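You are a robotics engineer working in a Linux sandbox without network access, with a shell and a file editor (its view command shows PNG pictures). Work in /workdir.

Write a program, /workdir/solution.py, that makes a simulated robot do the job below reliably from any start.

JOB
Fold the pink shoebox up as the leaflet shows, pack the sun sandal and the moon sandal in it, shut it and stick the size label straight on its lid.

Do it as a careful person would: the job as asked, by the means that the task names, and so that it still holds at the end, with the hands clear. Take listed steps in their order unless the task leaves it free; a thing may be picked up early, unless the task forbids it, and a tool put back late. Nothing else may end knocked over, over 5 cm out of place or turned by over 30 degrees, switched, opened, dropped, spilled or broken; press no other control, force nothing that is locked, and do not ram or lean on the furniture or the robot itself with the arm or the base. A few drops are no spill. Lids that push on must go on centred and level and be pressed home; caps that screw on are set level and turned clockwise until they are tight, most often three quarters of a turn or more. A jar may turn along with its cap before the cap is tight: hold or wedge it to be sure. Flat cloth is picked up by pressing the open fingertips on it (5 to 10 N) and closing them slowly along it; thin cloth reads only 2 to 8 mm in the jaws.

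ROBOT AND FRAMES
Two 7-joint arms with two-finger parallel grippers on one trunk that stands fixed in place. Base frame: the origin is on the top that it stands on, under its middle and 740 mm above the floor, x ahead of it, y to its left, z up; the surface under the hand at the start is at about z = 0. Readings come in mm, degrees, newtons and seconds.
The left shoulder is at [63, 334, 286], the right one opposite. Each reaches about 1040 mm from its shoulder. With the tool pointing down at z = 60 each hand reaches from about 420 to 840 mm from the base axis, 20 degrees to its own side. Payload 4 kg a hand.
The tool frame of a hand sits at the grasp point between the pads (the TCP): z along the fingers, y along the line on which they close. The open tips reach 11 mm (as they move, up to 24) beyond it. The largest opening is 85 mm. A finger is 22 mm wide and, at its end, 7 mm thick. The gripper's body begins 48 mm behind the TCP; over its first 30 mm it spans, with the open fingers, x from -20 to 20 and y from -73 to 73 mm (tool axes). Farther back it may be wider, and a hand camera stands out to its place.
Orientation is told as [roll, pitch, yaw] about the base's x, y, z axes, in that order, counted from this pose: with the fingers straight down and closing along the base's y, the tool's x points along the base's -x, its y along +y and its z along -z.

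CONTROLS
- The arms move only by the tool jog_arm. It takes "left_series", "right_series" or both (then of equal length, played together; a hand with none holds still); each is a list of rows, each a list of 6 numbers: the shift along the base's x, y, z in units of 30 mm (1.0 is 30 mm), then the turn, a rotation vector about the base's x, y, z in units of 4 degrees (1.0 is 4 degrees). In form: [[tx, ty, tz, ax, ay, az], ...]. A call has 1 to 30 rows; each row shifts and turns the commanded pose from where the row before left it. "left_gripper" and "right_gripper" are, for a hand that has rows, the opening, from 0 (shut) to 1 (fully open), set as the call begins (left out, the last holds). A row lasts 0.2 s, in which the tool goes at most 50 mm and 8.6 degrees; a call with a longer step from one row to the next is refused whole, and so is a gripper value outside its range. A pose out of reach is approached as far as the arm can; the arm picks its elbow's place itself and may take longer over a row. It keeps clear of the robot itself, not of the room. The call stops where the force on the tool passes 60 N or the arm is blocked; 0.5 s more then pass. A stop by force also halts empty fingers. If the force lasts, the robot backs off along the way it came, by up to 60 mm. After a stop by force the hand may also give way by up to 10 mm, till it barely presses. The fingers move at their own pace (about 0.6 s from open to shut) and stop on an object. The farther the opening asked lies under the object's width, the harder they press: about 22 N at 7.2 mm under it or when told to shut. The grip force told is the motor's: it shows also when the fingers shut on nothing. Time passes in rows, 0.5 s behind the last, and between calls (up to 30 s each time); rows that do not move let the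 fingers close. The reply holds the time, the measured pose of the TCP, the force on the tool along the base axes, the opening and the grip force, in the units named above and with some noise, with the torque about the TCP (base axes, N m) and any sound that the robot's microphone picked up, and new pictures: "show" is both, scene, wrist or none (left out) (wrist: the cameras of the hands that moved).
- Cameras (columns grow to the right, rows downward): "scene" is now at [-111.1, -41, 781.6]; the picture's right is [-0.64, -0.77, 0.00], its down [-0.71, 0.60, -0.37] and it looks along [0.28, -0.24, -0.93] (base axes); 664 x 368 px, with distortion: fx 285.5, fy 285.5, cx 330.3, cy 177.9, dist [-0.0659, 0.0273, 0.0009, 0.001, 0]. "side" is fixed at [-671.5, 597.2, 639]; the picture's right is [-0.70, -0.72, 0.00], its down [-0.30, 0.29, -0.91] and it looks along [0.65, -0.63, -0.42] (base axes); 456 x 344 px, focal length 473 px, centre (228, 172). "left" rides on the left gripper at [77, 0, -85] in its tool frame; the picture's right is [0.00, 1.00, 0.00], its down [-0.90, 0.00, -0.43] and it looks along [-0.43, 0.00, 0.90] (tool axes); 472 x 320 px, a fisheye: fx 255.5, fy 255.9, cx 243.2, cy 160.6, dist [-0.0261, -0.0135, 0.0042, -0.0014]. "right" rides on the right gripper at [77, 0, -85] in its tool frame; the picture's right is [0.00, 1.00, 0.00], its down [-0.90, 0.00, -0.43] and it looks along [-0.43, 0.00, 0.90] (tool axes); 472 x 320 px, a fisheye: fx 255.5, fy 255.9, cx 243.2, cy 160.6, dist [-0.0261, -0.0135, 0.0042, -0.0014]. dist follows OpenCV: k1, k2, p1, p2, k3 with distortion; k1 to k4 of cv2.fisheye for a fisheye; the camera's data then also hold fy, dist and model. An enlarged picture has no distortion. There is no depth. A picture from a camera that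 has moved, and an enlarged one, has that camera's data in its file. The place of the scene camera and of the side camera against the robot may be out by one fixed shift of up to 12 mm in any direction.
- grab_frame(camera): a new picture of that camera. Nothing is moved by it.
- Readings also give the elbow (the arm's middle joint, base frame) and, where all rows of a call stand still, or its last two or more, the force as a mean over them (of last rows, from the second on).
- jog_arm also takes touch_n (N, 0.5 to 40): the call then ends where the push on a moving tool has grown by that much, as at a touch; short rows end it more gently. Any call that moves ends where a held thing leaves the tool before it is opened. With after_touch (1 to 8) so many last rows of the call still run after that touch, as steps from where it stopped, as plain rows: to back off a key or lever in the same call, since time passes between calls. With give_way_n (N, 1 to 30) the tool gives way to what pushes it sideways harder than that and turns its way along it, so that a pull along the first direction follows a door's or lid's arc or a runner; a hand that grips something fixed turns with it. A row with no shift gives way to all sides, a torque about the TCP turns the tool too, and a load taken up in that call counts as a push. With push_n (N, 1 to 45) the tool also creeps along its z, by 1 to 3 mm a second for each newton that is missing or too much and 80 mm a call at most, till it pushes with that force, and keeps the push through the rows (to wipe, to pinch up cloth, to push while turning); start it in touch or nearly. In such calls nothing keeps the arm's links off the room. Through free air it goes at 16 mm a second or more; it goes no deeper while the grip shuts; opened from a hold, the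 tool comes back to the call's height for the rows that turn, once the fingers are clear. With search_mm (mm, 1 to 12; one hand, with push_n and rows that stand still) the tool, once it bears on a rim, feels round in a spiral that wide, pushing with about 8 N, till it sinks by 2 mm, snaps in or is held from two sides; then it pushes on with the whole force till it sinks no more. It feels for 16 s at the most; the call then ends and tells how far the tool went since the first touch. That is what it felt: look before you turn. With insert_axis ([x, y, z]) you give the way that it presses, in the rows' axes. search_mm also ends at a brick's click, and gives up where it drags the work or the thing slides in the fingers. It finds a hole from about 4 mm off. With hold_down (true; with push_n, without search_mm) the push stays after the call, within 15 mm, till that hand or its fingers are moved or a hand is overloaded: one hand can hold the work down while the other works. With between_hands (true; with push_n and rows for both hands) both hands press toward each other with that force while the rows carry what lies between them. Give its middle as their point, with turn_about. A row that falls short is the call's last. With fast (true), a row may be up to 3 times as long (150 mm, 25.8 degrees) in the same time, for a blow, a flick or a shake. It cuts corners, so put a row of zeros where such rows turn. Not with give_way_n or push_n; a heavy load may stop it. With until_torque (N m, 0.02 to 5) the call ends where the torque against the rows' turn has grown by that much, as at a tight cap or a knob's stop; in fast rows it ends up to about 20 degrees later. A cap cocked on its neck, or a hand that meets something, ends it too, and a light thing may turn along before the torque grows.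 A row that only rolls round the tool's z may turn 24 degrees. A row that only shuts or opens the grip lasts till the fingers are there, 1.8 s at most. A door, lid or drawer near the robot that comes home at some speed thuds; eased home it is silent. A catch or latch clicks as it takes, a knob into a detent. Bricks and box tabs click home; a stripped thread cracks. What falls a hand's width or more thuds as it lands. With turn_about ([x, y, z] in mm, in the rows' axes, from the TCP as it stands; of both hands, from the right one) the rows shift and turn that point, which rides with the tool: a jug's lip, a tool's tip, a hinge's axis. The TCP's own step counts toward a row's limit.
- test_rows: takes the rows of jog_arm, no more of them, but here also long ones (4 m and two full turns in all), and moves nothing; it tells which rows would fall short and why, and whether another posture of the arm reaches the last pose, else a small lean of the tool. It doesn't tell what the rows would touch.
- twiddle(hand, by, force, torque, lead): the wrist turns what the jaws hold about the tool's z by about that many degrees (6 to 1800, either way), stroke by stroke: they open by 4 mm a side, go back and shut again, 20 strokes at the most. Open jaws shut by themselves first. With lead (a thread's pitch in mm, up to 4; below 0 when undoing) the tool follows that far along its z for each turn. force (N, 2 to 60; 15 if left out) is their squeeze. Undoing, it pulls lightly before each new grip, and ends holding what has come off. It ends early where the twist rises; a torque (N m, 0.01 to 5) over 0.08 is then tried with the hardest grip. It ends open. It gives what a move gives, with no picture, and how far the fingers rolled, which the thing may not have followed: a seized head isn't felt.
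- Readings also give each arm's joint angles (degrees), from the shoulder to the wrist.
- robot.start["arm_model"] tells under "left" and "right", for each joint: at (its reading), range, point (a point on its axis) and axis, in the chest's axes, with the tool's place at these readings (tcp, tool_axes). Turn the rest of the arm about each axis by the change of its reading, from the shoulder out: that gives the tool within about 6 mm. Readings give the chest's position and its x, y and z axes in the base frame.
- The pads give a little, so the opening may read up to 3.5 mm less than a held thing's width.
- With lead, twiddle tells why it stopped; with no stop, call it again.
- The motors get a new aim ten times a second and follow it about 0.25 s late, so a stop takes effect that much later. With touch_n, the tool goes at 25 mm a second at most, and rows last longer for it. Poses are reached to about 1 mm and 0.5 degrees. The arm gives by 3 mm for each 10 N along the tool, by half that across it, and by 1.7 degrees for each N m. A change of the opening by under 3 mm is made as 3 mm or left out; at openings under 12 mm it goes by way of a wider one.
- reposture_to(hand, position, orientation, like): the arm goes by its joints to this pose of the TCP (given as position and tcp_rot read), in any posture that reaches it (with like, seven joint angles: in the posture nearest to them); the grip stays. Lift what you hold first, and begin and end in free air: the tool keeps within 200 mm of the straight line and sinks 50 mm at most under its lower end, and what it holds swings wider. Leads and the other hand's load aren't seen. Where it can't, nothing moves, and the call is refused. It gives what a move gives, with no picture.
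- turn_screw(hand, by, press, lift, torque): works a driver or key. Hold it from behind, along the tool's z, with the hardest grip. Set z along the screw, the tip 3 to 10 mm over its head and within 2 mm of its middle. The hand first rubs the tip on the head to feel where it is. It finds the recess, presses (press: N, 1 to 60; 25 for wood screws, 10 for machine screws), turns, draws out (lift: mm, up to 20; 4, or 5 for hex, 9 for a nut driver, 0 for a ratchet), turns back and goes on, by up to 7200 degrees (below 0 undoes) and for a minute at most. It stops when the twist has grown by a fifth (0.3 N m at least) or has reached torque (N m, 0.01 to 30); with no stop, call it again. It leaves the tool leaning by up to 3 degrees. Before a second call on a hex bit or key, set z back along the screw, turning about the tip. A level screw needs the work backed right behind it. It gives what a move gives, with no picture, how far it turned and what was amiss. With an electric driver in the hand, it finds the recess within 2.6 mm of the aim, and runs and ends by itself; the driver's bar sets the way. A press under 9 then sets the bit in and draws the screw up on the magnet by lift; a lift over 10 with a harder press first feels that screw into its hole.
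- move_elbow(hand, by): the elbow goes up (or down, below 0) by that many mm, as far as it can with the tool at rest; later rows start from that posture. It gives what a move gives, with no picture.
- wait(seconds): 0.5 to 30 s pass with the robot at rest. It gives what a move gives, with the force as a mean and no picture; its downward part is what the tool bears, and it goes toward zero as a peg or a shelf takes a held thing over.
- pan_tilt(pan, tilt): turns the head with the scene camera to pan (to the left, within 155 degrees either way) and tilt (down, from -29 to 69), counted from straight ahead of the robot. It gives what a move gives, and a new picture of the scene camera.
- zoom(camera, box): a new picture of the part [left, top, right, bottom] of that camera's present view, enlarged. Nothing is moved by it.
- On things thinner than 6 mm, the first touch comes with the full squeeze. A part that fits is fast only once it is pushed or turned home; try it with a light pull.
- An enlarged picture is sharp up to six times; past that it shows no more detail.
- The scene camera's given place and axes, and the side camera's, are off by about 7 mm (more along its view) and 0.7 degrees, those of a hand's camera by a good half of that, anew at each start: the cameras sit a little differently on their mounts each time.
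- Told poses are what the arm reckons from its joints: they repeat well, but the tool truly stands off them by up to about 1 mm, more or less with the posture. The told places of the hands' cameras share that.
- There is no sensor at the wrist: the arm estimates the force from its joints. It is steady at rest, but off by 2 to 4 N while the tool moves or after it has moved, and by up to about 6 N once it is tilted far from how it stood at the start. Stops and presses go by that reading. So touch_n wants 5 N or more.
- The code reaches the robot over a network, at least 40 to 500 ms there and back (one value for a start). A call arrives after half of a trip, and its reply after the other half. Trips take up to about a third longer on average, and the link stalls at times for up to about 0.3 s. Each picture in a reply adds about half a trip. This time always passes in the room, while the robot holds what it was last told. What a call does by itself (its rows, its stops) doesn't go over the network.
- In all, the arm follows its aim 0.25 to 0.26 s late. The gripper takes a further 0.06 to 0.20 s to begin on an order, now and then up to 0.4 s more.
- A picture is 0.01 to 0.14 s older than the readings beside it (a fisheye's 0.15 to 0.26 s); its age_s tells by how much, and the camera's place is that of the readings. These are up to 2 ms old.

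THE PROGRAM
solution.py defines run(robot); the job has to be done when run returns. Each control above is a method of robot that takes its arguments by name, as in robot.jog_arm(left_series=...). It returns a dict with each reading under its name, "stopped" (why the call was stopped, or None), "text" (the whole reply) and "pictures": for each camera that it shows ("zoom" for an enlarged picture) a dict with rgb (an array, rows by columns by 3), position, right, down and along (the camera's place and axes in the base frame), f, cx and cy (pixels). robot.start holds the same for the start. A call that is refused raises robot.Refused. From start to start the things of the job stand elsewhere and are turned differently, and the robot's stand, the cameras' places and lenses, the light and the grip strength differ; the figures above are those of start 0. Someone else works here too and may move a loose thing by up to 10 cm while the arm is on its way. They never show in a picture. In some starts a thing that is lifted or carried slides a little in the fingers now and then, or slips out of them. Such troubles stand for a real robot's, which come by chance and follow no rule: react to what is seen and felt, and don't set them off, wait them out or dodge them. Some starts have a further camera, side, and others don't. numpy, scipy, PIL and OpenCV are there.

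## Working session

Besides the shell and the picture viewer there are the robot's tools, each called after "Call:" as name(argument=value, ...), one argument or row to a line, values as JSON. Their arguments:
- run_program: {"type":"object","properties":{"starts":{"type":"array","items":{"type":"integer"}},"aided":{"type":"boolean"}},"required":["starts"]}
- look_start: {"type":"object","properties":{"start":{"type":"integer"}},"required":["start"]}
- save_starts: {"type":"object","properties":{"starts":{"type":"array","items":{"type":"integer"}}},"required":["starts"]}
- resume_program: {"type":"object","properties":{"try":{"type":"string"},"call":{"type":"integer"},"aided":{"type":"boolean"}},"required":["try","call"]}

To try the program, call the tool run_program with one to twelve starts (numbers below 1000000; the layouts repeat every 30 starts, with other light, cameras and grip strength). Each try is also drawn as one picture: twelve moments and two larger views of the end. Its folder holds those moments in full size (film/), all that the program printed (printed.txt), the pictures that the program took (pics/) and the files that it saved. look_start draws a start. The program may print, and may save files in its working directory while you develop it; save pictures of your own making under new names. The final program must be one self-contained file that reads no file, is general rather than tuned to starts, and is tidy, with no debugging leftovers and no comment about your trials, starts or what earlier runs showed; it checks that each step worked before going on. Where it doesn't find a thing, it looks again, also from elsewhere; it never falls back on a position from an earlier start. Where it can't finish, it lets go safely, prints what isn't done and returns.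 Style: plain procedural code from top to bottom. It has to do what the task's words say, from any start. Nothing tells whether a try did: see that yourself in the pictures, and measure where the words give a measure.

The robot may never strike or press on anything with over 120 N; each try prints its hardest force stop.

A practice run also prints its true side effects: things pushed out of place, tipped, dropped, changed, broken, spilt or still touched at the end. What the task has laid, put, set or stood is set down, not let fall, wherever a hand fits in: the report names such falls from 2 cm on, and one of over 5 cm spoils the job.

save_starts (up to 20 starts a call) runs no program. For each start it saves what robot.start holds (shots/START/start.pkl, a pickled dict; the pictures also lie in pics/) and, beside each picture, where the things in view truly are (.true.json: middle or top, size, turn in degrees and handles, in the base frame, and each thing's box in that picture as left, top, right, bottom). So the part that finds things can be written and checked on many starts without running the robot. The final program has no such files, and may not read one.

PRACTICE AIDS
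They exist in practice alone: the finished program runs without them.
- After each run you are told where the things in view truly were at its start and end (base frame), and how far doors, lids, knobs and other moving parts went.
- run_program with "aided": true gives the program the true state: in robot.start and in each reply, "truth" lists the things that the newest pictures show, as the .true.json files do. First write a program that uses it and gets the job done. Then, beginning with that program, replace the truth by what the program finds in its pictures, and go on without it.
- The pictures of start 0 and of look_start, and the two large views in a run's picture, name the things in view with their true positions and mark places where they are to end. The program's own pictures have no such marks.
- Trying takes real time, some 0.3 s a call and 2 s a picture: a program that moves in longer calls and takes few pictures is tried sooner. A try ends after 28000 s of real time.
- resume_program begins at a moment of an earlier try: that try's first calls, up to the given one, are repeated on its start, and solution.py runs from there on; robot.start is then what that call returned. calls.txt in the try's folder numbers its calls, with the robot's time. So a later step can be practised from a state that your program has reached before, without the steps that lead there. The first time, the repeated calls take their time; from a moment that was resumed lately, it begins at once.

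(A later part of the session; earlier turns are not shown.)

```bash
cd /workdir && cat src/c_see.py src/d_place.py
```

```text
# ---------------------------------------------------------------- pictures

MAST_BALLS = np.array([(0, 0, 25, 62), (40, 0, 95, 45), (-20, 0, 95, 45), (-80, 0, 95, 45)]
                      + [(-5 - 0.21 * z, 0, 100 + z, 32) for z in range(30, 640, 30)], float)


def lens(picture, local):
    """Pixels of points that are given along the camera's right, down and line of sight."""
    x, y, z = np.moveaxis(local, -1, 0)
    radius, k = np.hypot(x, y) + 1e-9, picture.get('dist')
    angle = np.arctan2(radius, z)
    if picture.get('model') == 'fisheye':
        near = np.minimum(angle, 1.3) ** 2
        scale = angle * (1 + near * (k[0] + near * (k[1] + near * (k[2] + near * k[3])))) / radius
        x, y = x * scale, y * scale
    else:
        scale = np.tan(np.minimum(angle, 1.1)) / radius
        x, y = x * scale, y * scale
        if k is not None:
            r2 = x * x + y * y
            scale = 1 + r2 * (k[0] + r2 * (k[1] + r2 * k[4]))
            x, y = (x * scale + 2 * k[2] * x * y + k[3] * (r2 + 2 * x * x),
                    y * scale + k[2] * (r2 + 2 * y * y) + 2 * k[3] * x * y)
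    return np.stack([picture['f'] * x + picture['cx'], picture.get('fy', picture['f']) * y + picture['cy']], -1)


def project(picture, points):
    return lens(picture, (np.asarray(points, float) - picture['pose'][0]) @ picture['pose'][1])


def rays(picture, pixels):
    """The directions in which these pixels look."""
    matrix = np.array([(picture['f'], 0, picture['cx']), (0, picture.get('fy', picture['f']), picture['cy']), (0, 0, 1)])
    flat = np.asarray(pixels, float).reshape(-1, 1, 2)
    undistort = cv2.fisheye.undistortPoints if picture.get('model') == 'fisheye' else cv2.undistortPoints
    flat = undistort(flat, matrix, np.array(picture.get('dist', [0] * 4), float))[:, 0]
    local = at_height(flat, 1)
    return ((local / np.linalg.norm(local, axis=1)[:, None]) @ picture['pose'][1].T).reshape(np.shape(pixels)[:-1] + (3,))


def pick(image, pixels):
    """The image's values at any array of pixels, zero outside it."""
    flat = np.clip(pixels, -9, 2000).reshape(-1, 2).astype(np.float32)
    rows = np.resize(flat, (len(flat) // 512 + 1, 512, 2))
    values = cv2.remap(image.astype(np.float32, copy=False), rows, None, cv2.INTER_LINEAR)
    return values.reshape((-1,) + image.shape[2:])[:len(flat)].reshape(pixels.shape[:-1] + image.shape[2:])


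def unhidden(picture):
    """Which pixels look past the robot itself."""
    height, width = picture['rgb'].shape[:2]
    sights = rays(picture, np.stack(np.meshgrid(np.arange(1.5, width, 4), np.arange(1.5, height, 4)), -1))
    balls = [arm_balls(hand, reading(hand, 'joint angles'), float(reading(hand, 'opening'))) for hand in HANDS]
    centres = np.vstack([centres for centres, _ in balls] + [MAST_BALLS[:, :3]]) - picture['pose'][0]
    radii = np.concatenate([1.2 * radii + 2 for _, radii in balls] + [MAST_BALLS[:, 3]])
    squares = np.sum(centres ** 2, 1) - radii ** 2
    clear = np.all(sights @ centres[squares > 0].T < np.sqrt(squares[squares > 0]), -1)
    clear &= sights @ picture['pose'][1][:, 2] > 0.55
    return cv2.resize(clear.astype(np.float32), (width, height)) > 0.9


def along_edges(corners, count):
    """Points at even steps along each edge of a polygon."""
    shares = np.arange(count)[:, None] / count
    return (corners[:, None] + shares * (np.roll(corners, -1, 0) - corners)[:, None]).reshape(-1, corners.shape[1])


def silhouette(picture, faces):
    """The pixels that some flat faces cover."""
    mask = np.zeros(picture['rgb'].shape[:2], np.uint8)
    for face in faces:
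        points = along_edges(face, 8)
        ahead = (points - picture['pose'][0]) @ picture['pose'][1][:, 2] > 0
        if ahead.sum() > 2:
            cv2.fillPoly(mask, [np.round(16 * project(picture, points[ahead])).astype(np.int32)], 1, shift=4)
    return mask > 0


def developed(picture, camera):
    """A picture with its camera's pose and what its pixels show by their colour."""
    axes = np.c_[picture['right'], picture['down'], picture['along']]
    picture = {**picture, 'camera': camera, 'told': (np.array(picture['position'], float), axes)}
    picture['pose'] = mounted(picture, WORLD['mounts'][camera])
    smooth = cv2.GaussianBlur(picture['rgb'].astype(np.float32), (0, 0), 0.7) + 4
    red, blue = np.log(smooth[..., 0] / smooth[..., 1]), np.log(smooth[..., 2] / smooth[..., 1])
    light, clear = smooth.mean(-1), unhidden(picture)
    cool = cv2.GaussianBlur(blue - red, (0, 0), 1)
    bluish = clear & (cool > 0.08) & (light > 60) & (blue > 0)
    if camera not in WORLD['tints'] and bluish.mean() > 0.08:
        WORLD['tints'][camera] = np.median(red[bluish]) + 0.1, np.median(blue[bluish]) - 0.09
    cast = WORLD['tints'].get(camera, (0, 0))
    red, blue, cool = red - cast[0], blue - cast[1], cool + cast[0] - cast[1]
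    table = clear & (cool > 0.11) & (blue > 0.03) & (light > 45)
    usual = np.median(light[table]) if table.mean() > 0.02 else 125
    plain = clear & ~silhouette(picture, WORLD['poster'])
    grey = plain & (np.abs(red) < 0.15) & (np.abs(blue) < 0.15)
    picture.update(clear=clear, plain=plain, light=light * clear, table=table & (light > 0.7 * usual) & (light < 1.45 * usual),
                   pink=clear & (red > 0.15) & (red < 0.6) & (blue > -0.09) & (light > 45),
                   red=plain & (red > 0.56) & (blue > -0.22) & (light > 25),
                   yellow=clear & (red < 0.45) & (blue < -0.25 - red),
                   white=grey & (light > 1.3 * usual), dark=grey & (light < 0.82 * usual))
    return picture


def mounted(picture, mount):
    """The camera's pose if it sits on its mount by this shift and turn off the told one."""
    return compose(picture['told'], (mount[:3], Rotation.from_rotvec(np.radians(mount[3:])).as_matrix()))


# ---------------------------------------------------------------- the room

def patch(middle, half, cell):
    """A square grid of points round a middle, rows along y and columns along x."""
    steps = np.arange(-half, half + cell / 2, cell)
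    return middle + np.stack(np.meshgrid(steps, steps, [0]), -1)[:, :, 0]


CELL = 5.0
GRID = patch(vec(150, 0, 0), 1350, CELL)
SANDALS = ('sun sandal', 'moon sandal')
SANDAL = np.array([(s * x, s * y) for s in (1, -1) for x, y in
                   ((63, 6), (55, 16), (30, 22), (-30, 22), (-55, 16), (-63, 6))], float)
LABEL, FEEDER, FEEDER_TOP = rectangle(-46, 46, -46, 46), rectangle(-60, 60, -22, 96), 75.5


def cell_of(points, grid=GRID):
    """Where points lie in a chart, as column and row."""
    return (np.asarray(points)[..., :2] - grid[0, 0, :2]) / (grid[0, 1, 0] - grid[0, 0, 0])


def chart(pictures, names, grid=GRID):
    """For each name and each point of a grid, the share of the pictures seeing the point that show this there."""
    sums = 0
    for picture in pictures:
        pixels, sharpness = project(picture, grid), picture['f'] ** 2 / np.sum((grid - picture['pose'][0]) ** 2, -1)
        sums += sharpness * np.array([pick(picture[name], pixels) for name in ('clear',) + names])
    return sums[1:] / np.maximum(sums[0], 0.01)


def covered(outlines, pose=ORIGIN, grid=GRID):
    """The cells of a grid that lie under some outlines."""
    mask = np.zeros(grid.shape[:2], np.uint8)
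    for outline in outlines:
        corners = cell_of(place(pose, at_height(outline, 0)), grid)
        cv2.fillPoly(mask, [np.round(16 * corners).astype(np.int32)], 1, shift=4)
    return mask > 0


def best_match(grid, parts, yaws):
    """The level pose in which parts, each some outlines and a chart of gains, gather the most, and that sum."""
    cell = grid[0, 1, 0] - grid[0, 0, 0]
    size = max(np.linalg.norm(outline, axis=1).max() for outlines, _ in parts for outline in outlines)
    stamp, best = patch(np.zeros(3), cell * np.ceil(size / cell), cell), (ORIGIN, -np.inf)
    for yaw in yaws:
        sums = sum(cv2.filter2D(np.float32(gains), -1, np.float32(covered(outlines, level_pose(0, 0, yaw), stamp)),
                                borderType=cv2.BORDER_CONSTANT) for outlines, gains in parts) * cell ** 2
        if sums.max() > best[1]:
            best = (grid.reshape(-1, 3)[np.argmax(sums)], turn(Z, yaw)), sums.max()
    return best


def disc(radius):
    return cv2.getStructuringElement(cv2.MORPH_ELLIPSE, (2 * int(radius / CELL) + 1,) * 2)


def opened(mask, radius):
    return cv2.morphologyEx(mask.astype(np.uint8), cv2.MORPH_OPEN, disc(radius)) > 0


def grown(mask, radius):
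    return cv2.dilate(mask.astype(np.uint8), disc(radius)) > 0


def best_stretch(places, gains):
    """The interval of places over which the gains add up to the most."""
    sums = np.r_[0, np.cumsum(np.bincount(((places - places.min()) / CELL).astype(int), gains))]
    end = np.argmax(sums - np.minimum.accumulate(sums))
    return places.min() + CELL * np.array([np.argmin(sums[:end + 1]), end])


def find_table(top, seen):
    """The table's middle, with x along its length, and its half length and half depth."""
    labels, _ = ndimage.label(opened(top, 15))
    cells = GRID[(np.bincount(labels.ravel()) > 1500)[labels] & (labels > 0)]
    if not len(cells):
        raise RuntimeError('the table is not to be seen')
    _, sizes, yaw = cv2.minAreaRect(cells[:, :2].astype(np.float32))
    axes = turn(Z, yaw + 90 * (sizes[0] < sizes[1]))
    local, gains = GRID @ axes, np.where(top, 1, -0.3 * seen)
    spans = [np.percentile(cells @ axes[:, 0], (0, 100)), None]
    for i in (1, 0, 1):
        inside = (local[..., 1 - i] > spans[1 - i][0]) & (local[..., 1 - i] < spans[1 - i][1])
        spans[i] = best_stretch(local[inside, i], gains[inside])
    return (axes @ vec(*np.mean(spans, 1), 0), axes), *np.diff(spans)[:, 0] / 2


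def map_room(pictures):
    """Find the table, the leaflet at its back, the walls round it and all else that lies on it."""
    seen, blue, pink, light = chart(pictures, ('clear', 'table', 'pink', 'light'))
    seen, top = seen > 0.5, (blue > 0.6 / len(pictures)) | opened(pink > 0.3, 65)
    table, length, depth = find_table(top, seen)
    outline = rectangle(-length, length, -depth, depth)
    gains = np.where(covered([outline], table) & ~top, seen, -1.0)
    foot = rectangle(-212, 212, -97, 97)
    leaflet, _ = best_match(GRID, [([foot], gains), ([rectangle(-212, 212, -170, -97)], top)],
                            yaw_of(table) + np.r_[-21:22:3, 159:202:3])
    table = compose(table, level_pose(0, 0, 180 * (place(inverse(table), leaflet[0])[1] < 0)))
    solids = WORLD['solids']
    solids['leaflet'] = prism(compose(leaflet, (0 * X, np.c_[Y, Z, X])), [(-100, 0), (100, 0), (0, 275)], -215, 215)
    WORLD['poster'] = [place(leaflet, [(-225, y, 0), (225, y, 0), (225, 0, 280), (-225, 0, 280)]) for y in (-90, 90)]
    solids['wall'] = prism(table, rectangle(-3000, 3000, depth, 3000), -700, 2000)
    solids['aisle'] = prism(table, rectangle(-3000, 3000, -3000, -depth - 450), -700, 2000)
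    for end in (1, -1):
        beyond = light[seen & covered([rectangle(length + 40, length + 300, -depth + 50, depth) * (end, 1)], table)]
        low = len(beyond) > 500 and np.percentile(beyond, 15) < 0.6 * np.percentile(beyond, 90)
        solids['end', end] = prism(table, rectangle(length + 300 * low, 3000, -3000, 3000) * (end, 1), -700, 2000)
        solids['next table', end] = prism(table, rectangle(length, 3000, -depth, 3000) * (end, 1), -700, 90)
    WORLD['table'] = prism(table, outline, -1000, 1000)
    WORLD['bare'] = top | np.any([np.linalg.norm(GRID - foot * (1, 1, 0), axis=-1) < 110
                                  for foot in (vec(20, 0, 0), vec(-70, 0, 0), *SHOULDER.values())], 0)
    mark_bare(grown(covered([foot], leaflet), 15))


def mark_bare(cells):
    """Note cells as free of clutter, and for every cell how far off the nearest clutter is."""
    WORLD['bare'] |= cells
    clutter = opened(covered([WORLD['table']['outline']], WORLD['table']['pose']) & ~WORLD['bare'], 15)
    WORLD['elbow room'] = CELL * np.minimum(cv2.distanceTransform(np.uint8(~clutter), cv2.DIST_L2, 5), 200)


def find_blank(pictures):
    grid = GRID[::2, ::2]
    seen, pink = chart(pictures, ('clear', 'pink'), grid)
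    pose, area = best_match(grid, [([panel[3] for panel in PANELS.values()], 2 * pink - seen)], range(0, 360, 3))
    return pose if area > 40000 else None


def find_sandals(pictures, grid=GRID):
    """Up to two sandals in a grid: each one's pose and the area of yellow on it."""
    red, yellow, blue, pink = chart(pictures, ('red', 'yellow', 'table', 'pink'), grid + 14 * Z)
    gains, found = np.where(distance_to(WORLD['table'], grid) < 0, red + yellow - 0.5 * (blue + pink), 0), []
    for _ in SANDALS:
        pose, _ = best_match(grid, [([SANDAL], gains)], range(0, 180, 10))
        pose, area = best_match(grid, [([SANDAL], gains)], yaw_of(pose) + np.arange(-6, 7, 2))
        if area > 600:
            under = covered([SANDAL], pose, grid)
            found.append((pose, yellow[under].mean()))
            gains[under] = -0.5
    return found


def find_label(pictures, grid=GRID):
    """The label on its feeder: a white square with the feeder's dark top behind it."""
    white, dark, blue = chart(pictures, ('white', 'dark', 'table'), grid + FEEDER_TOP * Z)
    white, dark = np.where(distance_to(WORLD['table'], grid) < 0, [white, dark], 0)
    parts = [([LABEL], 2 * white - blue), ([1.5 * LABEL], -white), ([rectangle(-58, 58, 48, 94)], dark - blue)]
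    pose, _ = best_match(grid, parts, range(0, 360, 10))
    pose, _ = best_match(grid, parts, yaw_of(pose) + np.arange(-6, 7, 2))
    return shifted(pose, FEEDER_TOP * Z) if white[covered([LABEL], pose, grid)].mean() > 0.25 else None
# ---------------------------------------------------------------- where to work

TOOL_LINE, TOOL_RADII = vec(12, -65, -140, -220, -HAND), vec(12, 32, 45, 42, 58, 48, 68)


def thinned(points, step):
    """The indices of points that are kept when only one is left in each cube of this size."""
    return np.sort(np.unique(np.round(points / step), axis=0, return_index=True)[1])


def box_points(changes):
    """Points along the card's edges, in the box's frame, for each of some changes to its folds."""
    points = np.vstack([place(pose, at_height(along_edges(PANELS[name][3], 3), 0)) for folds in changes
                        for name, pose in panel_poses({**WORLD['folds'], **folds}).items()])
    points = points[np.argsort(-np.linalg.norm(points - points.mean(0), axis=1))]
    return points[thinned(points, 55)]


def spread_over(spots, points):
    """Points of the box's frame for each of many spots (x, y, yaw) of the box."""
    turned = points.reshape(-1, 3) @ about_z(-np.radians(spots[:, 2]))
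    return (turned + (spots * (1, 1, 0))[:, None]).reshape((len(spots),) + points.shape)


def room_at(spots, points):
    """The room that the card has at each spot; what lies flat may reach under the robot's feet."""
    corners = spread_over(spots, at_height(PANELS['base'][3], 0))
    room = -distance_to(WORLD['table'], corners).max(1)
    for some in np.array_split(points, 6):
        alive = room > -30
        world = spread_over(spots[alive], some)
        high = some[:, 2] > 6
        space = free_space(world, [])
        space[:, ~high] = np.minimum(space[:, ~high], 45 - distance_to(WORLD['table'], world[:, ~high]))
        space[:, high] = np.minimum(space[:, high], beside_posts(world[:, high]))
        room[alive] = np.minimum(room[alive], space.min(1))
    return room


def beside_posts(points):
    """How far points are from the robot's three posts."""
    return np.min([beside_post(hand, points) for hand in HANDS] + [distance_to(solid, points) for solid in MAST], 0)


def rough_reach(hand, ways, spots, count):
    """A quick guess at each way's cost at each spot, with the balls of the arm halfway through it."""
    ways = [w for w in ways if hand in w['hands']]
    if not ways:
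        return np.zeros(0, int), np.zeros(0), np.zeros((0, count, len(TOOL_RADII), 3))
    tracks = [evenly(w['poses'], count) for w in ways]
    lines = np.array([positions[:, None] + TOOL_LINE[:, None] * axes[:, None, :, 2] for positions, axes in tracks])
    kept = thinned(lines[:, :, ::4].reshape(len(ways), -1), 30)
    lines = spread_over(spots, lines[kept])
    span = np.linalg.norm(lines[..., -1, :] - SHOULDER[hand], axis=-1)
    spot, index = np.nonzero(np.all((span > 255) & (span < 728), -1))
    lines, span = lines[spot, index], span[spot, index][..., None]
    out = (lines[..., -1, :] - SHOULDER[hand]) / span
    ahead = (span ** 2 + UPPER_ARM ** 2 - FOREARM ** 2) / (2 * span)
    rise = np.sqrt((UPPER_ARM ** 2 - ahead ** 2) / (1.0001 - out[..., 2:] ** 2))
    elbow = SHOULDER[hand] + ahead * out + rise * (Z - out[..., 2:] * out)
    forearm, tool = lines[..., -1, :] - elbow, lines[..., 0, :] - lines[..., -1, :]
    bend = np.degrees(np.arccos(np.clip(np.sum(forearm * tool, -1) / FOREARM / np.ptp(TOOL_LINE), -1, 1))).max(1)
    centres = np.concatenate([lines, np.stack([elbow + forearm / 2, elbow], -2)], -2)
    room = (np.minimum(free_space(centres), beside_posts(centres)) - TOOL_RADII).min((1, 2))
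    costs = (np.array([w['cost'] for w in ways])[kept][index] + np.maximum(0, 45 - room) + np.maximum(0, bend - 103)
             + np.maximum(0, span.max((1, 2)) - 700) / 2 + np.maximum(0, 290 - span.min((1, 2))) / 3)
    good = (room > 10) & (bend < 116)
    return spot[good], costs[good], centres[good]


def rough_costs(job, spots):
    """A quick guess at how awkward a job is at each spot."""
    costs = np.full(len(spots), np.inf)
    for hand in HANDS:
        spot, cost, centres = rough_reach(hand, job['ways'], spots, 8)
        if job['holds']:
            other_spot, other_cost, others = rough_reach(OTHER[hand], job['holds'], spots, 3)
            first, last = np.searchsorted(other_spot, spot), np.searchsorted(other_spot, spot, 'right')
            work = np.repeat(np.arange(len(spot)), last - first)
            held = np.arange(len(work)) - np.cumsum(last - first)[work] + last[work]
            a, b = np.float32(centres[:, 1::2].reshape(len(spot), 28, 3))[work], np.float32(others[:, 1])[held]
            squares = np.sum(a ** 2, -1)[:, :, None] + np.sum(b ** 2, -1)[:, None] - 2 * a @ np.swapaxes(b, 1, 2)
            gap = ((np.sqrt(np.abs(squares)) - TOOL_RADII).min(2) - np.tile(TOOL_RADII, 4)).min(1)
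            spot, cost = spot[work], cost[work] + other_cost[held] + np.where(gap > 15, np.maximum(0, 60 - gap), np.inf)
        np.minimum.at(costs, spot, cost)
    return costs


SPOT_STEP, SPOT_SCALE = vec(20, 20, 10), vec(1, 1, 5)
LATTICE = np.stack(np.mgrid[-28:29, -28:29, -18:19], -1).reshape(-1, 3)


def box_spot():
    return vec(*WORLD['box'][0][:2], yaw_of(WORLD['box']))


def without_sandals(action, *arguments):
    """Work something out as if no sandal lay on the table."""
    solids = WORLD['solids']
    WORLD['solids'] = {name: solid for name, solid in solids.items() if name not in SANDALS}
    try:
        return action(*arguments)
    finally:
        WORLD['solids'] = solids


def travels():
    """The spots that the box can slide to, the length of the way to each, and the spot before it on that way."""
    spots = box_spot() + LATTICE * SPOT_STEP
    room = room_at(spots, box_points([{}]))
    kept = room > min(0, room[len(room) // 2] - 12)
    a, b = KDTree(LATTICE[kept]).query_pairs(1.8, output_type='ndarray').T
    spots, room = spots[kept], room[kept]
    lengths = np.linalg.norm((spots[a] - spots[b]) * SPOT_SCALE, axis=1) * (1 + np.maximum(0, 40 - room[a] - room[b]) / 10)
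    graph = sparse.csr_matrix((lengths, (a, b)), (len(spots),) * 2)
    return spots, *sparse.csgraph.dijkstra(graph, False, kept[:len(kept) // 2].sum(), True)


def path_to(goal):
    """Spots, from the present one on, between which the box can slide straight."""
    spots, far, before = travels()
    chain = [np.argmin(np.linalg.norm(wrap_spots(spots - goal) * SPOT_SCALE, axis=1) + 0.1 * far)]
    while before[chain[0]] >= 0:
        chain.insert(0, before[chain[0]])
    chain, points = list(spots[chain]), box_points([{}])
    chain.append(chain[-1] + wrap_spots(goal - chain[-1]))
    path = [chain.pop(0)]
    while chain:
        needs = np.minimum.accumulate(np.minimum(room_at(np.array(path[-1:] + chain), points), 18))[1:] - 4
        rooms = [room_at(np.linspace(path[-1], spot, 12), points).min() for spot in chain]
        last = np.max(np.nonzero(rooms >= needs)[0], initial=0)
        path, chain = path + [chain[last]], chain[last + 1:]


def wrap_spots(spots):
    return np.concatenate([spots[..., :2], wrap(spots[..., 2:])], -1)


def along_path(path, share, count):
    """Spots at even steps along the first share of a path."""
    marks = np.r_[0, np.cumsum(np.linalg.norm(np.diff(path, axis=0) * SPOT_SCALE, axis=1))]
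    return np.stack([np.interp(np.linspace(0, share * marks[-1], count), marks, column) for column in path.T], -1)


def pairings_at(spot, task):
    """The pairings for a task if the box stood at a spot."""
    box, WORLD['box'] = WORLD['box'], level_pose(*spot)
    job = task()
    found = pairings(job['ways'], job['holds'], WORLD['box'], job['card'], job['swept'])
    WORLD['box'] = box
    return found


def apart(spots, others):
    """How far each of some spots is from each of some others."""
    return np.linalg.norm(wrap_spots(spots[..., None, :] - others) * SPOT_SCALE, axis=-1)


def table_spots(count):
    """Spots drawn by chance from the part of the table that the arms reach."""
    spots = WORLD['random'].uniform((-700, -900, -180), (900, 900, 180), (count, 3))
    return spots[distance_to(WORLD['table'], spots * (1, 1, 0)) < -60]


def spot_costs(job, spots):
    room = without_sandals(room_at, spots, job['spread'])
    costs = np.where(room > 5, np.maximum(0, 25 - room) / 2 + WORLD['fuss'] * (room_at(spots, job['spread']) < 5), np.inf)
    costs[room > 5] += without_sandals(rough_costs, job, spots[room > 5])
    return costs


def best_of(spots, costs, check, wanted):
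    """The index of the best spot that passes a full check, and the pairings that the check gave."""
    costs, plans = costs.copy(), []
    for _ in range(25):
        if len(plans) == wanted or not np.isfinite(costs).any():
            break
        best = np.argmin(costs)
        found = check(spots[best])
        plans += [(costs[best] + pairing[0] / 2, best, found) for pairing in found[:1]]
        costs += (2 if found else 8) * (apart(spots[best], spots) < 70)
        costs[best] = np.inf
    return min(plans, key=lambda plan: plan[0])[1:] if plans else (None, [])


def plan_spots(task, jobs):
    """A spot for each of the coming jobs, with few moves between them, and the pairing for the first."""
    near, far, _ = without_sandals(travels)
    stages, later, later_costs = [], np.zeros((0, 3)), np.zeros(0)
    for job in jobs[::-1]:
        fresh = WORLD['random'].permutation(near[np.isfinite(far)]) if job is jobs[0] else table_spots(120000)
        fresh = fresh[without_sandals(room_at, fresh, job['spread']) > 5]
        fresh = fresh[np.argsort(apart(box_spot(), fresh) * WORLD['random'].uniform(0.2, 1, len(fresh)))[:400]]
        spots = np.vstack([box_spot(), fresh, later[:250]])
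        costs, nexts = spot_costs(job, spots), None
        if len(later):
            lengths = apart(spots, later)
            onward = later_costs + lengths / 40 + 12 * (lengths > 0)
            costs, nexts = costs + onward.min(1), onward.argmin(1)
        if job is jobs[0]:
            lengths = far[KDTree(near * SPOT_SCALE).query((box_spot() + wrap_spots(spots - box_spot())) * SPOT_SCALE)[1]]
            costs += lengths / 40 + 12 * (apart(box_spot(), spots) > 0)
        order = np.argsort(costs)[:np.isfinite(costs).sum()]
        later, later_costs = spots[order], costs[order]
        stages = [(later, nexts[order])] + stages if nexts is not None else [(later, order)]
    index, found = best_of(later, later_costs, lambda spot: without_sandals(pairings_at, spot, task), 3)
    if not found:
        raise RuntimeError('there is no place on the table where the hands can do it')
    plan = []
    for spots, nexts in stages:
        plan, index = plan + [spots[index]], nexts[index]
    return plan, found[0]
```

```bash
cd /workdir && cat src/d_fold.py src/f_label.py src/g_main.py
```

```text
# ---------------------------------------------------------------- strokes on the box

def on_box(poses):
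    return [compose(WORLD['box'], pose) for pose in poses]


def leg(poses, step=25.0, opening=None, rest=0.0, bear=None, then=None, limit=None):
    """A part of a stroke: poses to go through, mm a row, the opening set at its start, seconds held at its end."""
    return {'poses': poses, 'step': step, 'opening': opening, 'rest': rest, 'bear': bear, 'then': then, 'limit': limit}


def stroke(acts, cost=0.0, **details):
    """A way made of acts, each a list of legs; the two hands take turns, act by act."""
    legs = [part for act in acts for part in act]
    poses = [pose for part in legs for pose in part['poses']]
    return way(poses, max(part['opening'] or 0 for part in legs), cost, acts=acts, **details)


def sprung(angle):
    """The angle that a crease springs back to after it has been held at this one."""
    return angle * (0.4 + 0.00145 * abs(angle))


def standing_on(point, axes):
    """The pose in which the shut fingertips just touch a level surface at a point."""
    return tip_at(point + Z * (np.abs(axes[2, :2]) @ (11, 6.5)), axes)


def hold_ways(spots, push=None):
    """Ways to press the card down at one of the spots; the fingers are stiffest against a push along their x."""
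    ways = []
    for (rank, spot), spin, tilt in itertools.product(enumerate(spots), range(0, 360, 30), (0, 15, -15, 28, -28, 40, -40)):
        axes = turn(Z, spin) @ turn(Y, tilt) @ DOWN
        pose = standing_on(vec(*spot, CARD)[:3], axes)
        askew = 0 if push is None else abs(axes[:, 1] @ push)
        acts = [[leg([backed(pose, 90), shifted(pose, 3 * Z)], opening=0, then=hold_down)],
                [leg([shifted(pose, 28 * Z), backed(shifted(pose, 28 * Z), 75)])]]
        ways.append(stroke(acts, 3 * rank + abs(tilt) / 8 + 12 * askew, touch=len(spot) > 2, tag=(spot, spin, tilt)))
    return ways


def press_down(hand, force, **options):
    for _ in range(4):
        still = {f'{hand}_series': [[0] * 6] * 8}
        if not note(WORLD['robot'].jog_arm(**still, push_n=force, insert_axis=[0, 0, -1], **options))['stopped']:
            break
    WORLD['aim'][hand] = tool_pose(hand)


def set_tabs(hand):
    """Press on the wall's top with the palm; the tabs snap in as the jaws let the wall go."""
    clicks = WORLD['clicks']
    for force in (40, 45, 45):
        set_opening(hand, 7.5)
        pause(0.5)
        press_down(hand, force)
        peek('   pressed ' + st(hand), (hand,))
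        set_opening(hand, 13)
        peek('   opened ' + st(hand) + str(WORLD['clicks']), (hand,))
        if WORLD['clicks'] > clicks:
            break


def hold_down(hand):
    press_down(hand, 18, hold_down=True)


def bear_on(hand, toward, idle):
    """Push on until the fingers bear firmly on the card's edge. Returns how much farther that took them."""
    extra = np.zeros(3)
    while np.linalg.norm(extra) < 9:
        lack = 11 - (idle - reading(hand, 'contact_force')) @ toward
        if lack < 1:
            break
        step = min(4.0, 0.7 * lack + 0.5) * toward
        move(hand, [shifted(WORLD['aim'][hand], step)], 5)
        extra += step
    return extra


def run_legs(hand, legs):
    """Go through some legs. Returns whether the hand got to their end."""
    extra = np.zeros(3)
    for part in legs:
        idle = reading(hand, 'contact_force')
        poses = [shifted(pose, extra * np.clip(2 - k / 4, 0, 1)) for k, pose in enumerate(on_box(part['poses']))]
        if move(hand, poses, part['step'], part['opening'], **({'touch_n': part['limit']} if part['limit'] else {})):
            return False
        extra = np.zeros(3) if part['bear'] is None else bear_on(hand, WORLD['box'][1] @ part['bear'], idle)
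        if part['rest']:
            pause(part['rest'])
        if part['then']:
            part['then'](hand)
    return True


def draw_back(hand):
    """Let go of the card and take the hand off it."""
    WORLD['aim'][hand] = tool_pose(hand)
    set_opening(hand, max(25.0, float(reading(hand, 'opening'))))
    move(hand, [shifted(backed(tool_pose(hand), 80), 15 * Z)], 10)


def play(work, holder):
    """Let the two hands take turns at their acts; if one is stopped, both let go."""
    for held, worked in itertools.zip_longest(holder.get('acts', []), work['acts'], fillvalue=[]):
        if not (run_legs(holder['hand'], held) and run_legs(work['hand'], worked)):
            for w in (work, holder):
                if 'acts' in w:
                    draw_back(w['hand'])
            break
    WORLD['aim'] = {hand: tool_pose(hand) for hand in HANDS}


def perform(task, found):
    """Get ready, look again, do the task if the box is still where it was, and look at what came of it."""
    work, holder = get_ready(found)
    if look_at_box() > 15:
        return
    job = task()
    for w, ways in ((work, job['ways']), (holder, job['holds'])):
        if ways:
            w['acts'] = ways[w['number']]['acts']
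    play(work, holder)
    look_at_box(job['after'])


def job_of(ways, holds, after, touched=(), passing=()):
    """A piece of work: its ways, the ways to hold the box for it, and the card that each hand has to avoid."""
    swept = box_solids() + [solid for folds in passing for solid in box_solids(folds, set(PANELS) - set(touched))]
    for number, w in [*enumerate(ways), *enumerate(holds or [])]:
        w['number'] = number
    return {'name': str(after), 'do': perform, 'ways': ways, 'holds': holds, 'after': after, 'card': box_solids(without=touched), 'swept': swept,
            'spread': box_points([{}, after, *passing])}


def pusher(push, spin, tilt=0.0, lean=0.0):
    """Axes for shut fingers that push along a level direction with their narrow side, tips ahead by tilt."""
    across = np.cross(Z, push)
    return turn(push, lean) @ tool_axes(sin(tilt) * push - cos(tilt) * Z, spin * across)


def edge_at(point, axes, push):
    """The pose that puts the lowest spot of the fingertips' leading edge at a point."""
    return tip_at(point + Z * 6.5 * abs(axes[2, 1]), axes, x=11 * np.sign(axes[:, 0] @ push))


def arc_point(hinge, out, radius, angle):
    return hinge + radius * (cos(angle) * out + sin(angle) * Z)


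def pry_legs(hinge, out, axes, length, angle, seconds, overhang=0.0):
    """Bear on a flat flap's edge, take it up to an angle, hold it there and ease it back."""
    def at(points):
        return [edge_at(point, axes, -out) for point in points]

    start = hinge + (length + 12) * out
    arc = [arc_point(hinge, out, length - np.interp(a, (0, 30, 90), (6, 8, 16)), a) - Z for a in np.r_[0:angle:10, angle]]
    back = [arc_point(hinge, out, length - 14, a) for a in np.linspace(angle, sprung(angle) - 12, 4)[1:]]
    away = back[-1] + 22 * out
    return [leg(at([start + overhang * out + 85 * Z, start + overhang * out + 7 * Z, start + 7 * Z]), opening=0), leg(at([start - Z, arc[0]]), 5, bear=-out),
            leg(at(arc[1:]), 6, rest=seconds), leg(at(back + [away, away + (85 - away[2]) * Z]), 15)]


def pry_ways(hinges, out, turns):
    ways = []
    for hinge, spin, lean in itertools.product(hinges, (1, -1), (0, 12, -12, 25, -25)):
        axes = pusher(-out, spin, lean=lean)
        legs = [part for ahead, *arc in turns for part in pry_legs(hinge + ahead * out, out, axes, *arc)]
        ways.append(stroke([legs], abs(lean), tag=(spin, lean)))
    return ways


def pinch_on(name, folds, spot, out, spin, lean=0.0):
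    """The pose, in the box's frame, in which the fingertips pinch a panel at a spot of the flat blank."""
    axes = turn(Z, lean) @ tool_axes(-out, spin * Z)
    return compose(panel_poses({**WORLD['folds'], **folds})[name], tip_at(vec(*spot, CARD / 2), axes))


LID = ('lid', 'tuck', ('wing', 1), ('wing', -1))


def front_wall_job(angle=159):
    ways = pry_ways([vec(u, -WALL_V, 0) for u in (35, -35)], -Y, [(0, 67.6, angle, 6)])
    moving = ('front', ('front ear', 1), ('front ear', -1))
    return job_of(ways, hold_ways([(0, 35), (0, 20)], Y), {'front': sprung(angle)}, moving, [{'front': angle}])


def tuck_lift_job(angle=142):
    ways = pry_ways([vec(0, TUCK_V, 0)], Y, [(0, TUCK_END - TUCK_V, angle, 2)])
    return job_of(ways, hold_ways([(0, 150), (0, 170)], Y), {'tuck': sprung(angle)}, ['tuck'], [{'tuck': angle}])


def back_wall_job(angle=143):
    """Lead the lid by its tuck flap: lever it off the table, then push the wall up and over with it."""
    ways, start = [], WORLD['folds']['tuck']
    for spin, lean, lever in itertools.product((1, -1), (0, 15, -15, 30, -30), (30, 20)):
        def at(path):
            return [pinch_on('tuck', {'back': back, 'lid': slope - back, 'tuck': stand - slope},
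                             (0, TUCK_END - 22), Y, spin, lean) for back, slope, stand in path]

        grip, low = at([(0, 0, start)]), start - lever
        tent = [(a, -np.degrees(np.arcsin(0.55 * sin(a))), low) for a in (0, 15, 30, 45)]
        end = at([(120, 45, 85), (sprung(angle) - 10, 32, 85)])
        legs = [leg([backed(grip[0], 70)] + grip, opening=40), leg(grip, opening=0),
                leg(at([(a, a, start + (88 - start) * a / 75) for a in (15, 30, 45, 60, 75)]), 15, rest=3),
                leg(at([(a, a, low + 0.8 * a) for a in (60, 45, 30, 15, 0)]), 15), leg(at(tent), 4),
                leg(at([(65, -10, 70), (90, 15, 80), (120, 40, 85), (angle, 52, 85)]), 10, rest=5),
                leg(end, 12), leg(end[-1:], opening=45), leg([backed(end[-1], 60)])]
        ways.append(stroke([legs], abs(lean) / 2 + (30 - lever) / 2, tag=(spin, lean, lever)))
    moving = LID + ('back', ('back ear', 1), ('back ear', -1))
    after = {'back': sprung(angle) - 19, 'lid': -52, 'tuck': 50}
    return job_of(ways, hold_ways([(0, -15), (0, -28)], Y), after, moving, [{'back': angle, 'lid': 52 - angle, 'tuck': 30}])


def ear_job(wall, side, angle=148):
    name, end = (wall + ' ear', side), 1 if wall == 'back' else -1
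    ways, start = [], WORLD['folds'][name]
    for spin, lean in itertools.product((1, -1), (0, 15, -15, 30, -30)):
        def at(angles):
            return [pinch_on(name, {name: a, wall: 88}, (side * 120, end * 104), end * Y, spin, lean) for a in angles]

        grip = shifted(*at([start]), 56 * end * (cos(WORLD['folds'][wall]) - cos(88)) * Y)
        back = at(np.linspace(angle, sprung(angle), 4)[1:])
        legs = [leg([backed(grip, 60), grip], opening=30), leg([grip], opening=0),
                leg(at(np.r_[start:angle:15, angle]), 12, rest=3), leg(back, 12),
                leg(back[-1:], opening=30), leg([backed(back[-1], 60)])]
        ways.append(stroke([legs], abs(lean) / 2, tag=(spin, lean)))
    return job_of(ways, hold_ways([(-side * 45, 0), (-side * 125, 0)]), {name: sprung(angle)}, [name], [{name: angle}])


def side_of(side):
    return [(name, side) for name in ('outer', 'rim', 'inner')]


def side_crease_job(side):
    """Start the creases of a side: first the two at the wall's top, then the one at its foot."""
    roll = INNER_U - SIDE_U
    ways = pry_ways([vec(side * SIDE_U, 0, 0)], side * X, [(roll, INNER_END - SIDE_U - roll, 130, 1.5), (0, roll + 1, 86, 2, 45)])
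    return job_of(ways, hold_ways([(-side * 40, 0)], X), dict(zip(side_of(side), (45, 0, 58))), side_of(side),
                  [dict(zip(side_of(side), (90, 0, 58)))])


def ear_holds(side):
    """Ways to hold the box by a back ear so that the back wall stands upright."""
    name, ways = ('back ear', side), []
    for spin, lean in itertools.product((1, -1), (0, 15, -15, 30, -30)):
        grip, held = (pinch_on(name, folds, (side * 116, 100), Y, spin, lean) for folds in ({}, {'back': 91}))
        ways.append(stroke([[leg([backed(grip, 60), grip], opening=30), leg([grip], opening=0), leg([held], 8)],
                            [leg([held], opening=30), leg([backed(held, 60)])]], abs(lean) / 3, tag=(spin, lean)))
    return ways


def side_roll_job(side):
    """One finger stands the outer wall up while the other turns the inner wall down; the palm sets the tabs."""
    ways, out, start = [], side * X, WORLD['folds']['outer', side]
    for spin, lean, slant, end in itertools.product((1, -1), (0, 12, -12, 24, -24), (42, 36), (1, -1)):
        def at(point, tilt, lean, opening, below=0):
            """The outer finger's pad lies on a point and reaches so far beyond it."""
            axes = tool_axes(-sin(tilt) * out - cos(tilt) * Z, spin * out)
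            return tip_at(point + below * axes[:, 2], axes @ turn(Y, spin * side * lean), opening, y=spin * opening / 2)

        def astride(height, opening):
            return at(hinge + (1 if opening > 8 else 1.4) * out + height * Z, 0, 30 * end, opening)

        hinge = vec(side * SIDE_U, 22 * end, 0)
        arc = [at(arc_point(hinge + gap * out, out, 73.5, a), slant, lean, 30, 10)
               for a, gap in zip(np.linspace(start, 90, 5), (13, 10, 8, 7, 7))]
        upright = [at(hinge + out + height * Z, tilt, lean + (30 * end - lean) * (1 - tilt / slant), 30)
                   for tilt, height in ((30, 64), (20, 62), (10, 60), (0, 58))]
        legs = [leg([backed(arc[0], 70), arc[0]], 12, opening=30), leg(arc + upright + [astride(34, 30)], 8, limit=35),
                leg([astride(30, 13), astride(22, 13), astride(19, 7.5)], 10, opening=13, then=set_tabs),
                leg([astride(110, 7.5)], 12, opening=30)]
        ways.append(stroke([legs], abs(lean) / 2 + 42 - slant, tag=(spin, lean, slant, end)))
    holds = ear_holds(-side) if WORLD['folds']['outer', -side] < 80 else hold_ways([(-side * 86, 0, 69.7)], X)
    return job_of(ways, holds, dict.fromkeys(side_of(side), 90), side_of(side), [dict(zip(side_of(side), (90, 0, 90)))])


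def tuck_holds(side):
    """Ways to hold the lid, and the box with it, by the tuck flap."""
    ways = []
    for u, spin, lean, bend in itertools.product((45, 15), (1, -1), (0, 15, -15, 30, -30, 45, -45), (0, 15, -15)):
        grip = pinch_on('tuck', {}, (side * u, TUCK_END - 25), Y, spin, lean)
        grip = compose(swung(place(grip, Z * tip_reach(0)), X, bend), grip)
        ways.append(stroke([[leg([backed(grip, 70), grip], opening=45), leg([grip], opening=0)],
                            [leg([grip], opening=45), leg([backed(grip, 70)])]],
                           abs(lean) / 4 + abs(bend) + (45 - u) / 10, tag=(u, spin, lean, bend)))
    return ways


def wing_job(side, angle=162):
    """Hook a finger under a wing and take it over, while the other hand holds the lid."""
    name, out, ways = ('wing', side), side * X, []
    lid, start = panel_poses(WORLD['folds'])['lid'], WORLD['folds']['wing', side]
    hinge = vec(side * WING_U, 200, CARD / 2)
    for spin, lean, tilt in itertools.product((1, -1), (30, 15, 45, 0), (38, 30)):
        def at(path):
            poses = []
            for radius, a in path:
                axes = pusher(-out, spin, np.interp(a, (60, 160), (tilt, 15))) @ turn(X, -spin * side * lean)
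                poses.append(compose(lid, tip_at(arc_point(hinge, out, radius, a), axes, x=11 * np.sign(axes[:, 0] @ -out))))
            return poses

        under = at([(75, start - 20), (51, start - 24)])
        back = at([(48, a) for a in np.linspace(angle, sprung(angle) - 20, 5)[1:]])
        legs = [leg([backed(under[0], 70)] + under, opening=0),
                leg(at([(48, a) for a in np.r_[start - 10:angle:15, angle]]), 8, rest=5),
                leg(back + [backed(back[-1], 60)], 15)]
        ways.append(stroke([legs], abs(lean - 25) / 3 + 38 - tilt, tag=(spin, lean, tilt)))
    return job_of(ways, tuck_holds(-side), {name: sprung(angle) - 6}, [name], [{name: 90}, {name: angle}])


def touching(point, normal, axes, leading):
    """The pose in which shut fingertips rest on a surface, with their edge that faces one way over a point."""
    corners = np.array([(x, y, 0) for x in (11, -11) for y in (6.5, -6.5)]) @ axes.T
    edge = axes[:, :2] @ ((11, 6.5) * np.clip(4 * leading @ axes[:, :2], -1, 1))
    return tip_at(point - edge - normal * ((corners - edge) @ normal).min(), axes)


def on_back(name, spot, folds, axes, leading, off=0.0):
    """The pose in which the fingertips touch the outer face of a panel."""
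    panel = panel_poses({**WORLD['folds'], **folds})[name]
    return touching(place(panel, (*spot, -off)), -panel[1][:, 2], axes, leading)


def raise_lid_job():
    """A finger behind the tuck flap brings the lid up and forward."""
    ways, lid, tuck = [], WORLD['folds']['lid'], WORLD['folds']['tuck']
    for spin, lean, tilt in itertools.product((1, -1), (0, 15, -15, 30, -30), (20, 35)):
        def at(a, off=0.0):
            axes = pusher(-Y, spin, tilt - np.interp(a, (-50, 0), (0, 20)), lean)
            return on_back('tuck', (0, TUCK_V + 35), {'lid': a, 'tuck': tuck + min(20, (a - lid) / 2)}, axes, -Y, off)

        legs = [leg([backed(at(lid, 18), 60), at(lid, 18)], opening=0),
                leg([at(a) for a in np.linspace(lid, 56, 9)], 10, rest=3),
                leg([at(40), at(25), at(12, 8), backed(at(12, 8), 40)], 12)]
        ways.append(stroke([legs], abs(lean) / 2 + (tilt - 20) / 5, tag=(spin, lean, tilt)))
    return job_of(ways, None, {'lid': 20, 'tuck': tuck}, LID)


def back_stops():
    """Ways to set the open fingers behind the back wall, so that the box cannot slide away."""
    ways = []
    for spin, lean, tilt in itertools.product((1, -1), (0, 20, -20, 40, -40), (10, 25, 45)):
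        axes = pusher(-Y, spin, tilt, lean)
        stop = tip_at(vec(0, WALL_V + 1, 54 - 25 * sin(abs(lean))), axes, 50, x=11 * np.sign(axes[:, 0] @ -Y))
        near = shifted(stop, 15 * Y)
        acts = [[leg([backed(near, 80), near], opening=50), leg([stop], 6)], [leg([near, backed(near, 80)])]]
        ways.append(stroke(acts, abs(lean) / 3 + tilt / 8, tag=(spin, lean, tilt)))
    return ways


def tuck_in_job():
    """A finger on the tuck flap's back curls it under the lid and leads it in behind the front wall."""
    ways, lid, tuck = [], WORLD['folds']['lid'], WORLD['folds']['tuck']
    for spin, lean, tilt in itertools.product((1, -1), (0, 20, -20, 40, -40), (15, 30, 45)):
        def at(lid, tuck, off=0.0):
            edge = 1 if lid + tuck > 90 + tilt else -1
            return on_back('tuck', (0, TUCK_V + 33 - 11 * edge), {'lid': lid, 'tuck': tuck},
                           pusher(Y, spin, tilt, lean), edge * Y, off)

        path = list(np.linspace((lid, tuck), (max(lid, 40), 122), 7)) + [(52, 122), (62, 118), (71, 107)]
        legs = [leg([backed(at(lid, tuck, 15), 70), at(lid, tuck, 15)], opening=0)] + [leg([at(*p) for p in path[i:i + 2]], 6) for i in range(0, 10, 2)]
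        legs += [leg([at(71, 107, 20), backed(at(71, 107, 20), 70)], 10)]
        ways.append(stroke([legs], abs(lean) / 3 + abs(tilt - 20) / 5, tag=(spin, lean, tilt)))
    return job_of(ways, back_stops(), {'lid': 68, 'tuck': 100}, LID)


def press_lid_job():
    ways = []
    for spin, tilt in itertools.product(range(0, 360, 45), (0, 15, -15, 30, -30)):
        arc = [on_back('lid', (0, TUCK_V - 22), {'lid': a}, turn(Z, spin) @ turn(Y, tilt) @ DOWN, 0 * Y)
               for a in np.linspace(min(WORLD['folds']['lid'], 80) - 10, 88, 4)]
        legs = [leg([backed(arc[0], 40), arc[0]], opening=0), leg(arc, 5, then=lambda hand: press_down(hand, 15)),
                leg([shifted(arc[-1], 25 * Z), backed(arc[0], 40)], 10)]
        ways.append(stroke([legs], abs(tilt) / 2, tag=(spin, tilt)))
    return job_of(ways, None, {'lid': 90, 'tuck': 90}, LID)
# ---------------------------------------------------------------- the label

LABEL_HALF, LABEL_BEND, LID_TOP = 46.0, -15.3, 68.6
LABEL_SPOT = level_pose(20, 0, 0, LID_TOP)
LABEL_BALLS = np.array([(x, y, 0, 16) for x in (-34, 0, 34) for y in (-34, 0, 34)], float)


def label_grips():
    """Pinches on the two free corners of the label, in its own frame."""
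    for side, spin, slant in itertools.product((1,), (1, -1), (0, 20, -20, 45, -45, 70, 90)):
        along = cos(slant) * Y - side * sin(slant) * X
        yield tip_at(vec(side * (32 - 6 * sin(slant)), -33 - 6 * abs(sin(slant)), 0), tool_axes(along, spin * Z)), abs(slant) / 6


def bent_up(grip, angle):
    return compose(swung(vec(0, LABEL_BEND, 0), X, -angle), grip)


def peel_ways(grip):
    ways = []
    for angle in (30, 20, 42, 54, 8):
        pose = bent_up(grip, angle)
        under = shifted(pose, -Z * (3 + max(0, (31 * sin(angle) - 16) / cos(angle))))
        poses = [backed(shifted(under, -30 * Y), 50), shifted(under, -30 * Y), under, pose,
                 shifted(pose, vec(0, 3, 18)), shifted(pose, vec(0, 0, 40 + 70 * sin(angle)))]
        ways.append(way(poses, 32, abs(angle - 30) / 3, grip=grip, tag=angle))
    return ways


def lay_ways(grip):
    """The label's far edge is set on the lid first, then the sheet is let down about it."""
    ways = []
    for angle in (35, 45, 55, 65):
        poses = [compose(LABEL_SPOT, compose(swung(vec(0, LABEL_HALF, 0), X, -a), bent_up(grip, angle - a)))
                 for a in np.linspace(angle, 0, 6)]
        away = shifted(poses[-1], vec(0, -30, 12))
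        ways.append(way([shifted(poses[0], 45 * Z)] + poses + [away, backed(away, 60)], 20, (angle - 35) / 3, tag=angle))
    return ways
# ---------------------------------------------------------------- the job

def next_task():
    """What has to be done next, by how far the box has come, or None."""
    folds = WORLD['folds']
    if folds['back'] < 55:
        return tuck_lift_job if folds['tuck'] < 45 and folds['back'] < 10 else back_wall_job
    if folds['front'] < 65:
        return front_wall_job
    for side, wall in itertools.product((1, -1), ('front', 'back')):
        if folds['outer', side] < 80 and folds[wall + ' ear', side] < 62:
            return partial(ear_job, wall, side)
    for side in (1, -1):
        if folds['outer', side] < 80:
            return partial(side_crease_job if folds['outer', side] < 25 else side_roll_job, side)
    if not folds['sun sandal']:
        return partial(pack_job, 'sun sandal')
    if not folds['moon sandal']:
        return partial(pack_job, 'moon sandal') if folds['nudged'] else nudge_job
    for side in (1, -1):
        if folds['wing', side] < 80 and folds['lid'] < 55:
            return partial(wing_job, side)
    if folds['lid'] < 86:
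        return raise_lid_job if folds['lid'] < 0 else tuck_in_job if folds['lid'] < 58 else press_lid_job
    return None


def coming_jobs():
    """The jobs that are left, each as it will be if those before it go well."""
    folds, jobs = dict(WORLD['folds']), []
    while next_task():
        jobs.append(next_task()())
        WORLD['folds'].update(jobs[-1]['after'])
    WORLD['folds'] = folds
    return jobs


def work():
    for _ in range(60):
        task = next_task()
        if not task:
            return
        jobs = coming_jobs()
        jobs[0]['do'](task, settle_box(task, jobs))
```

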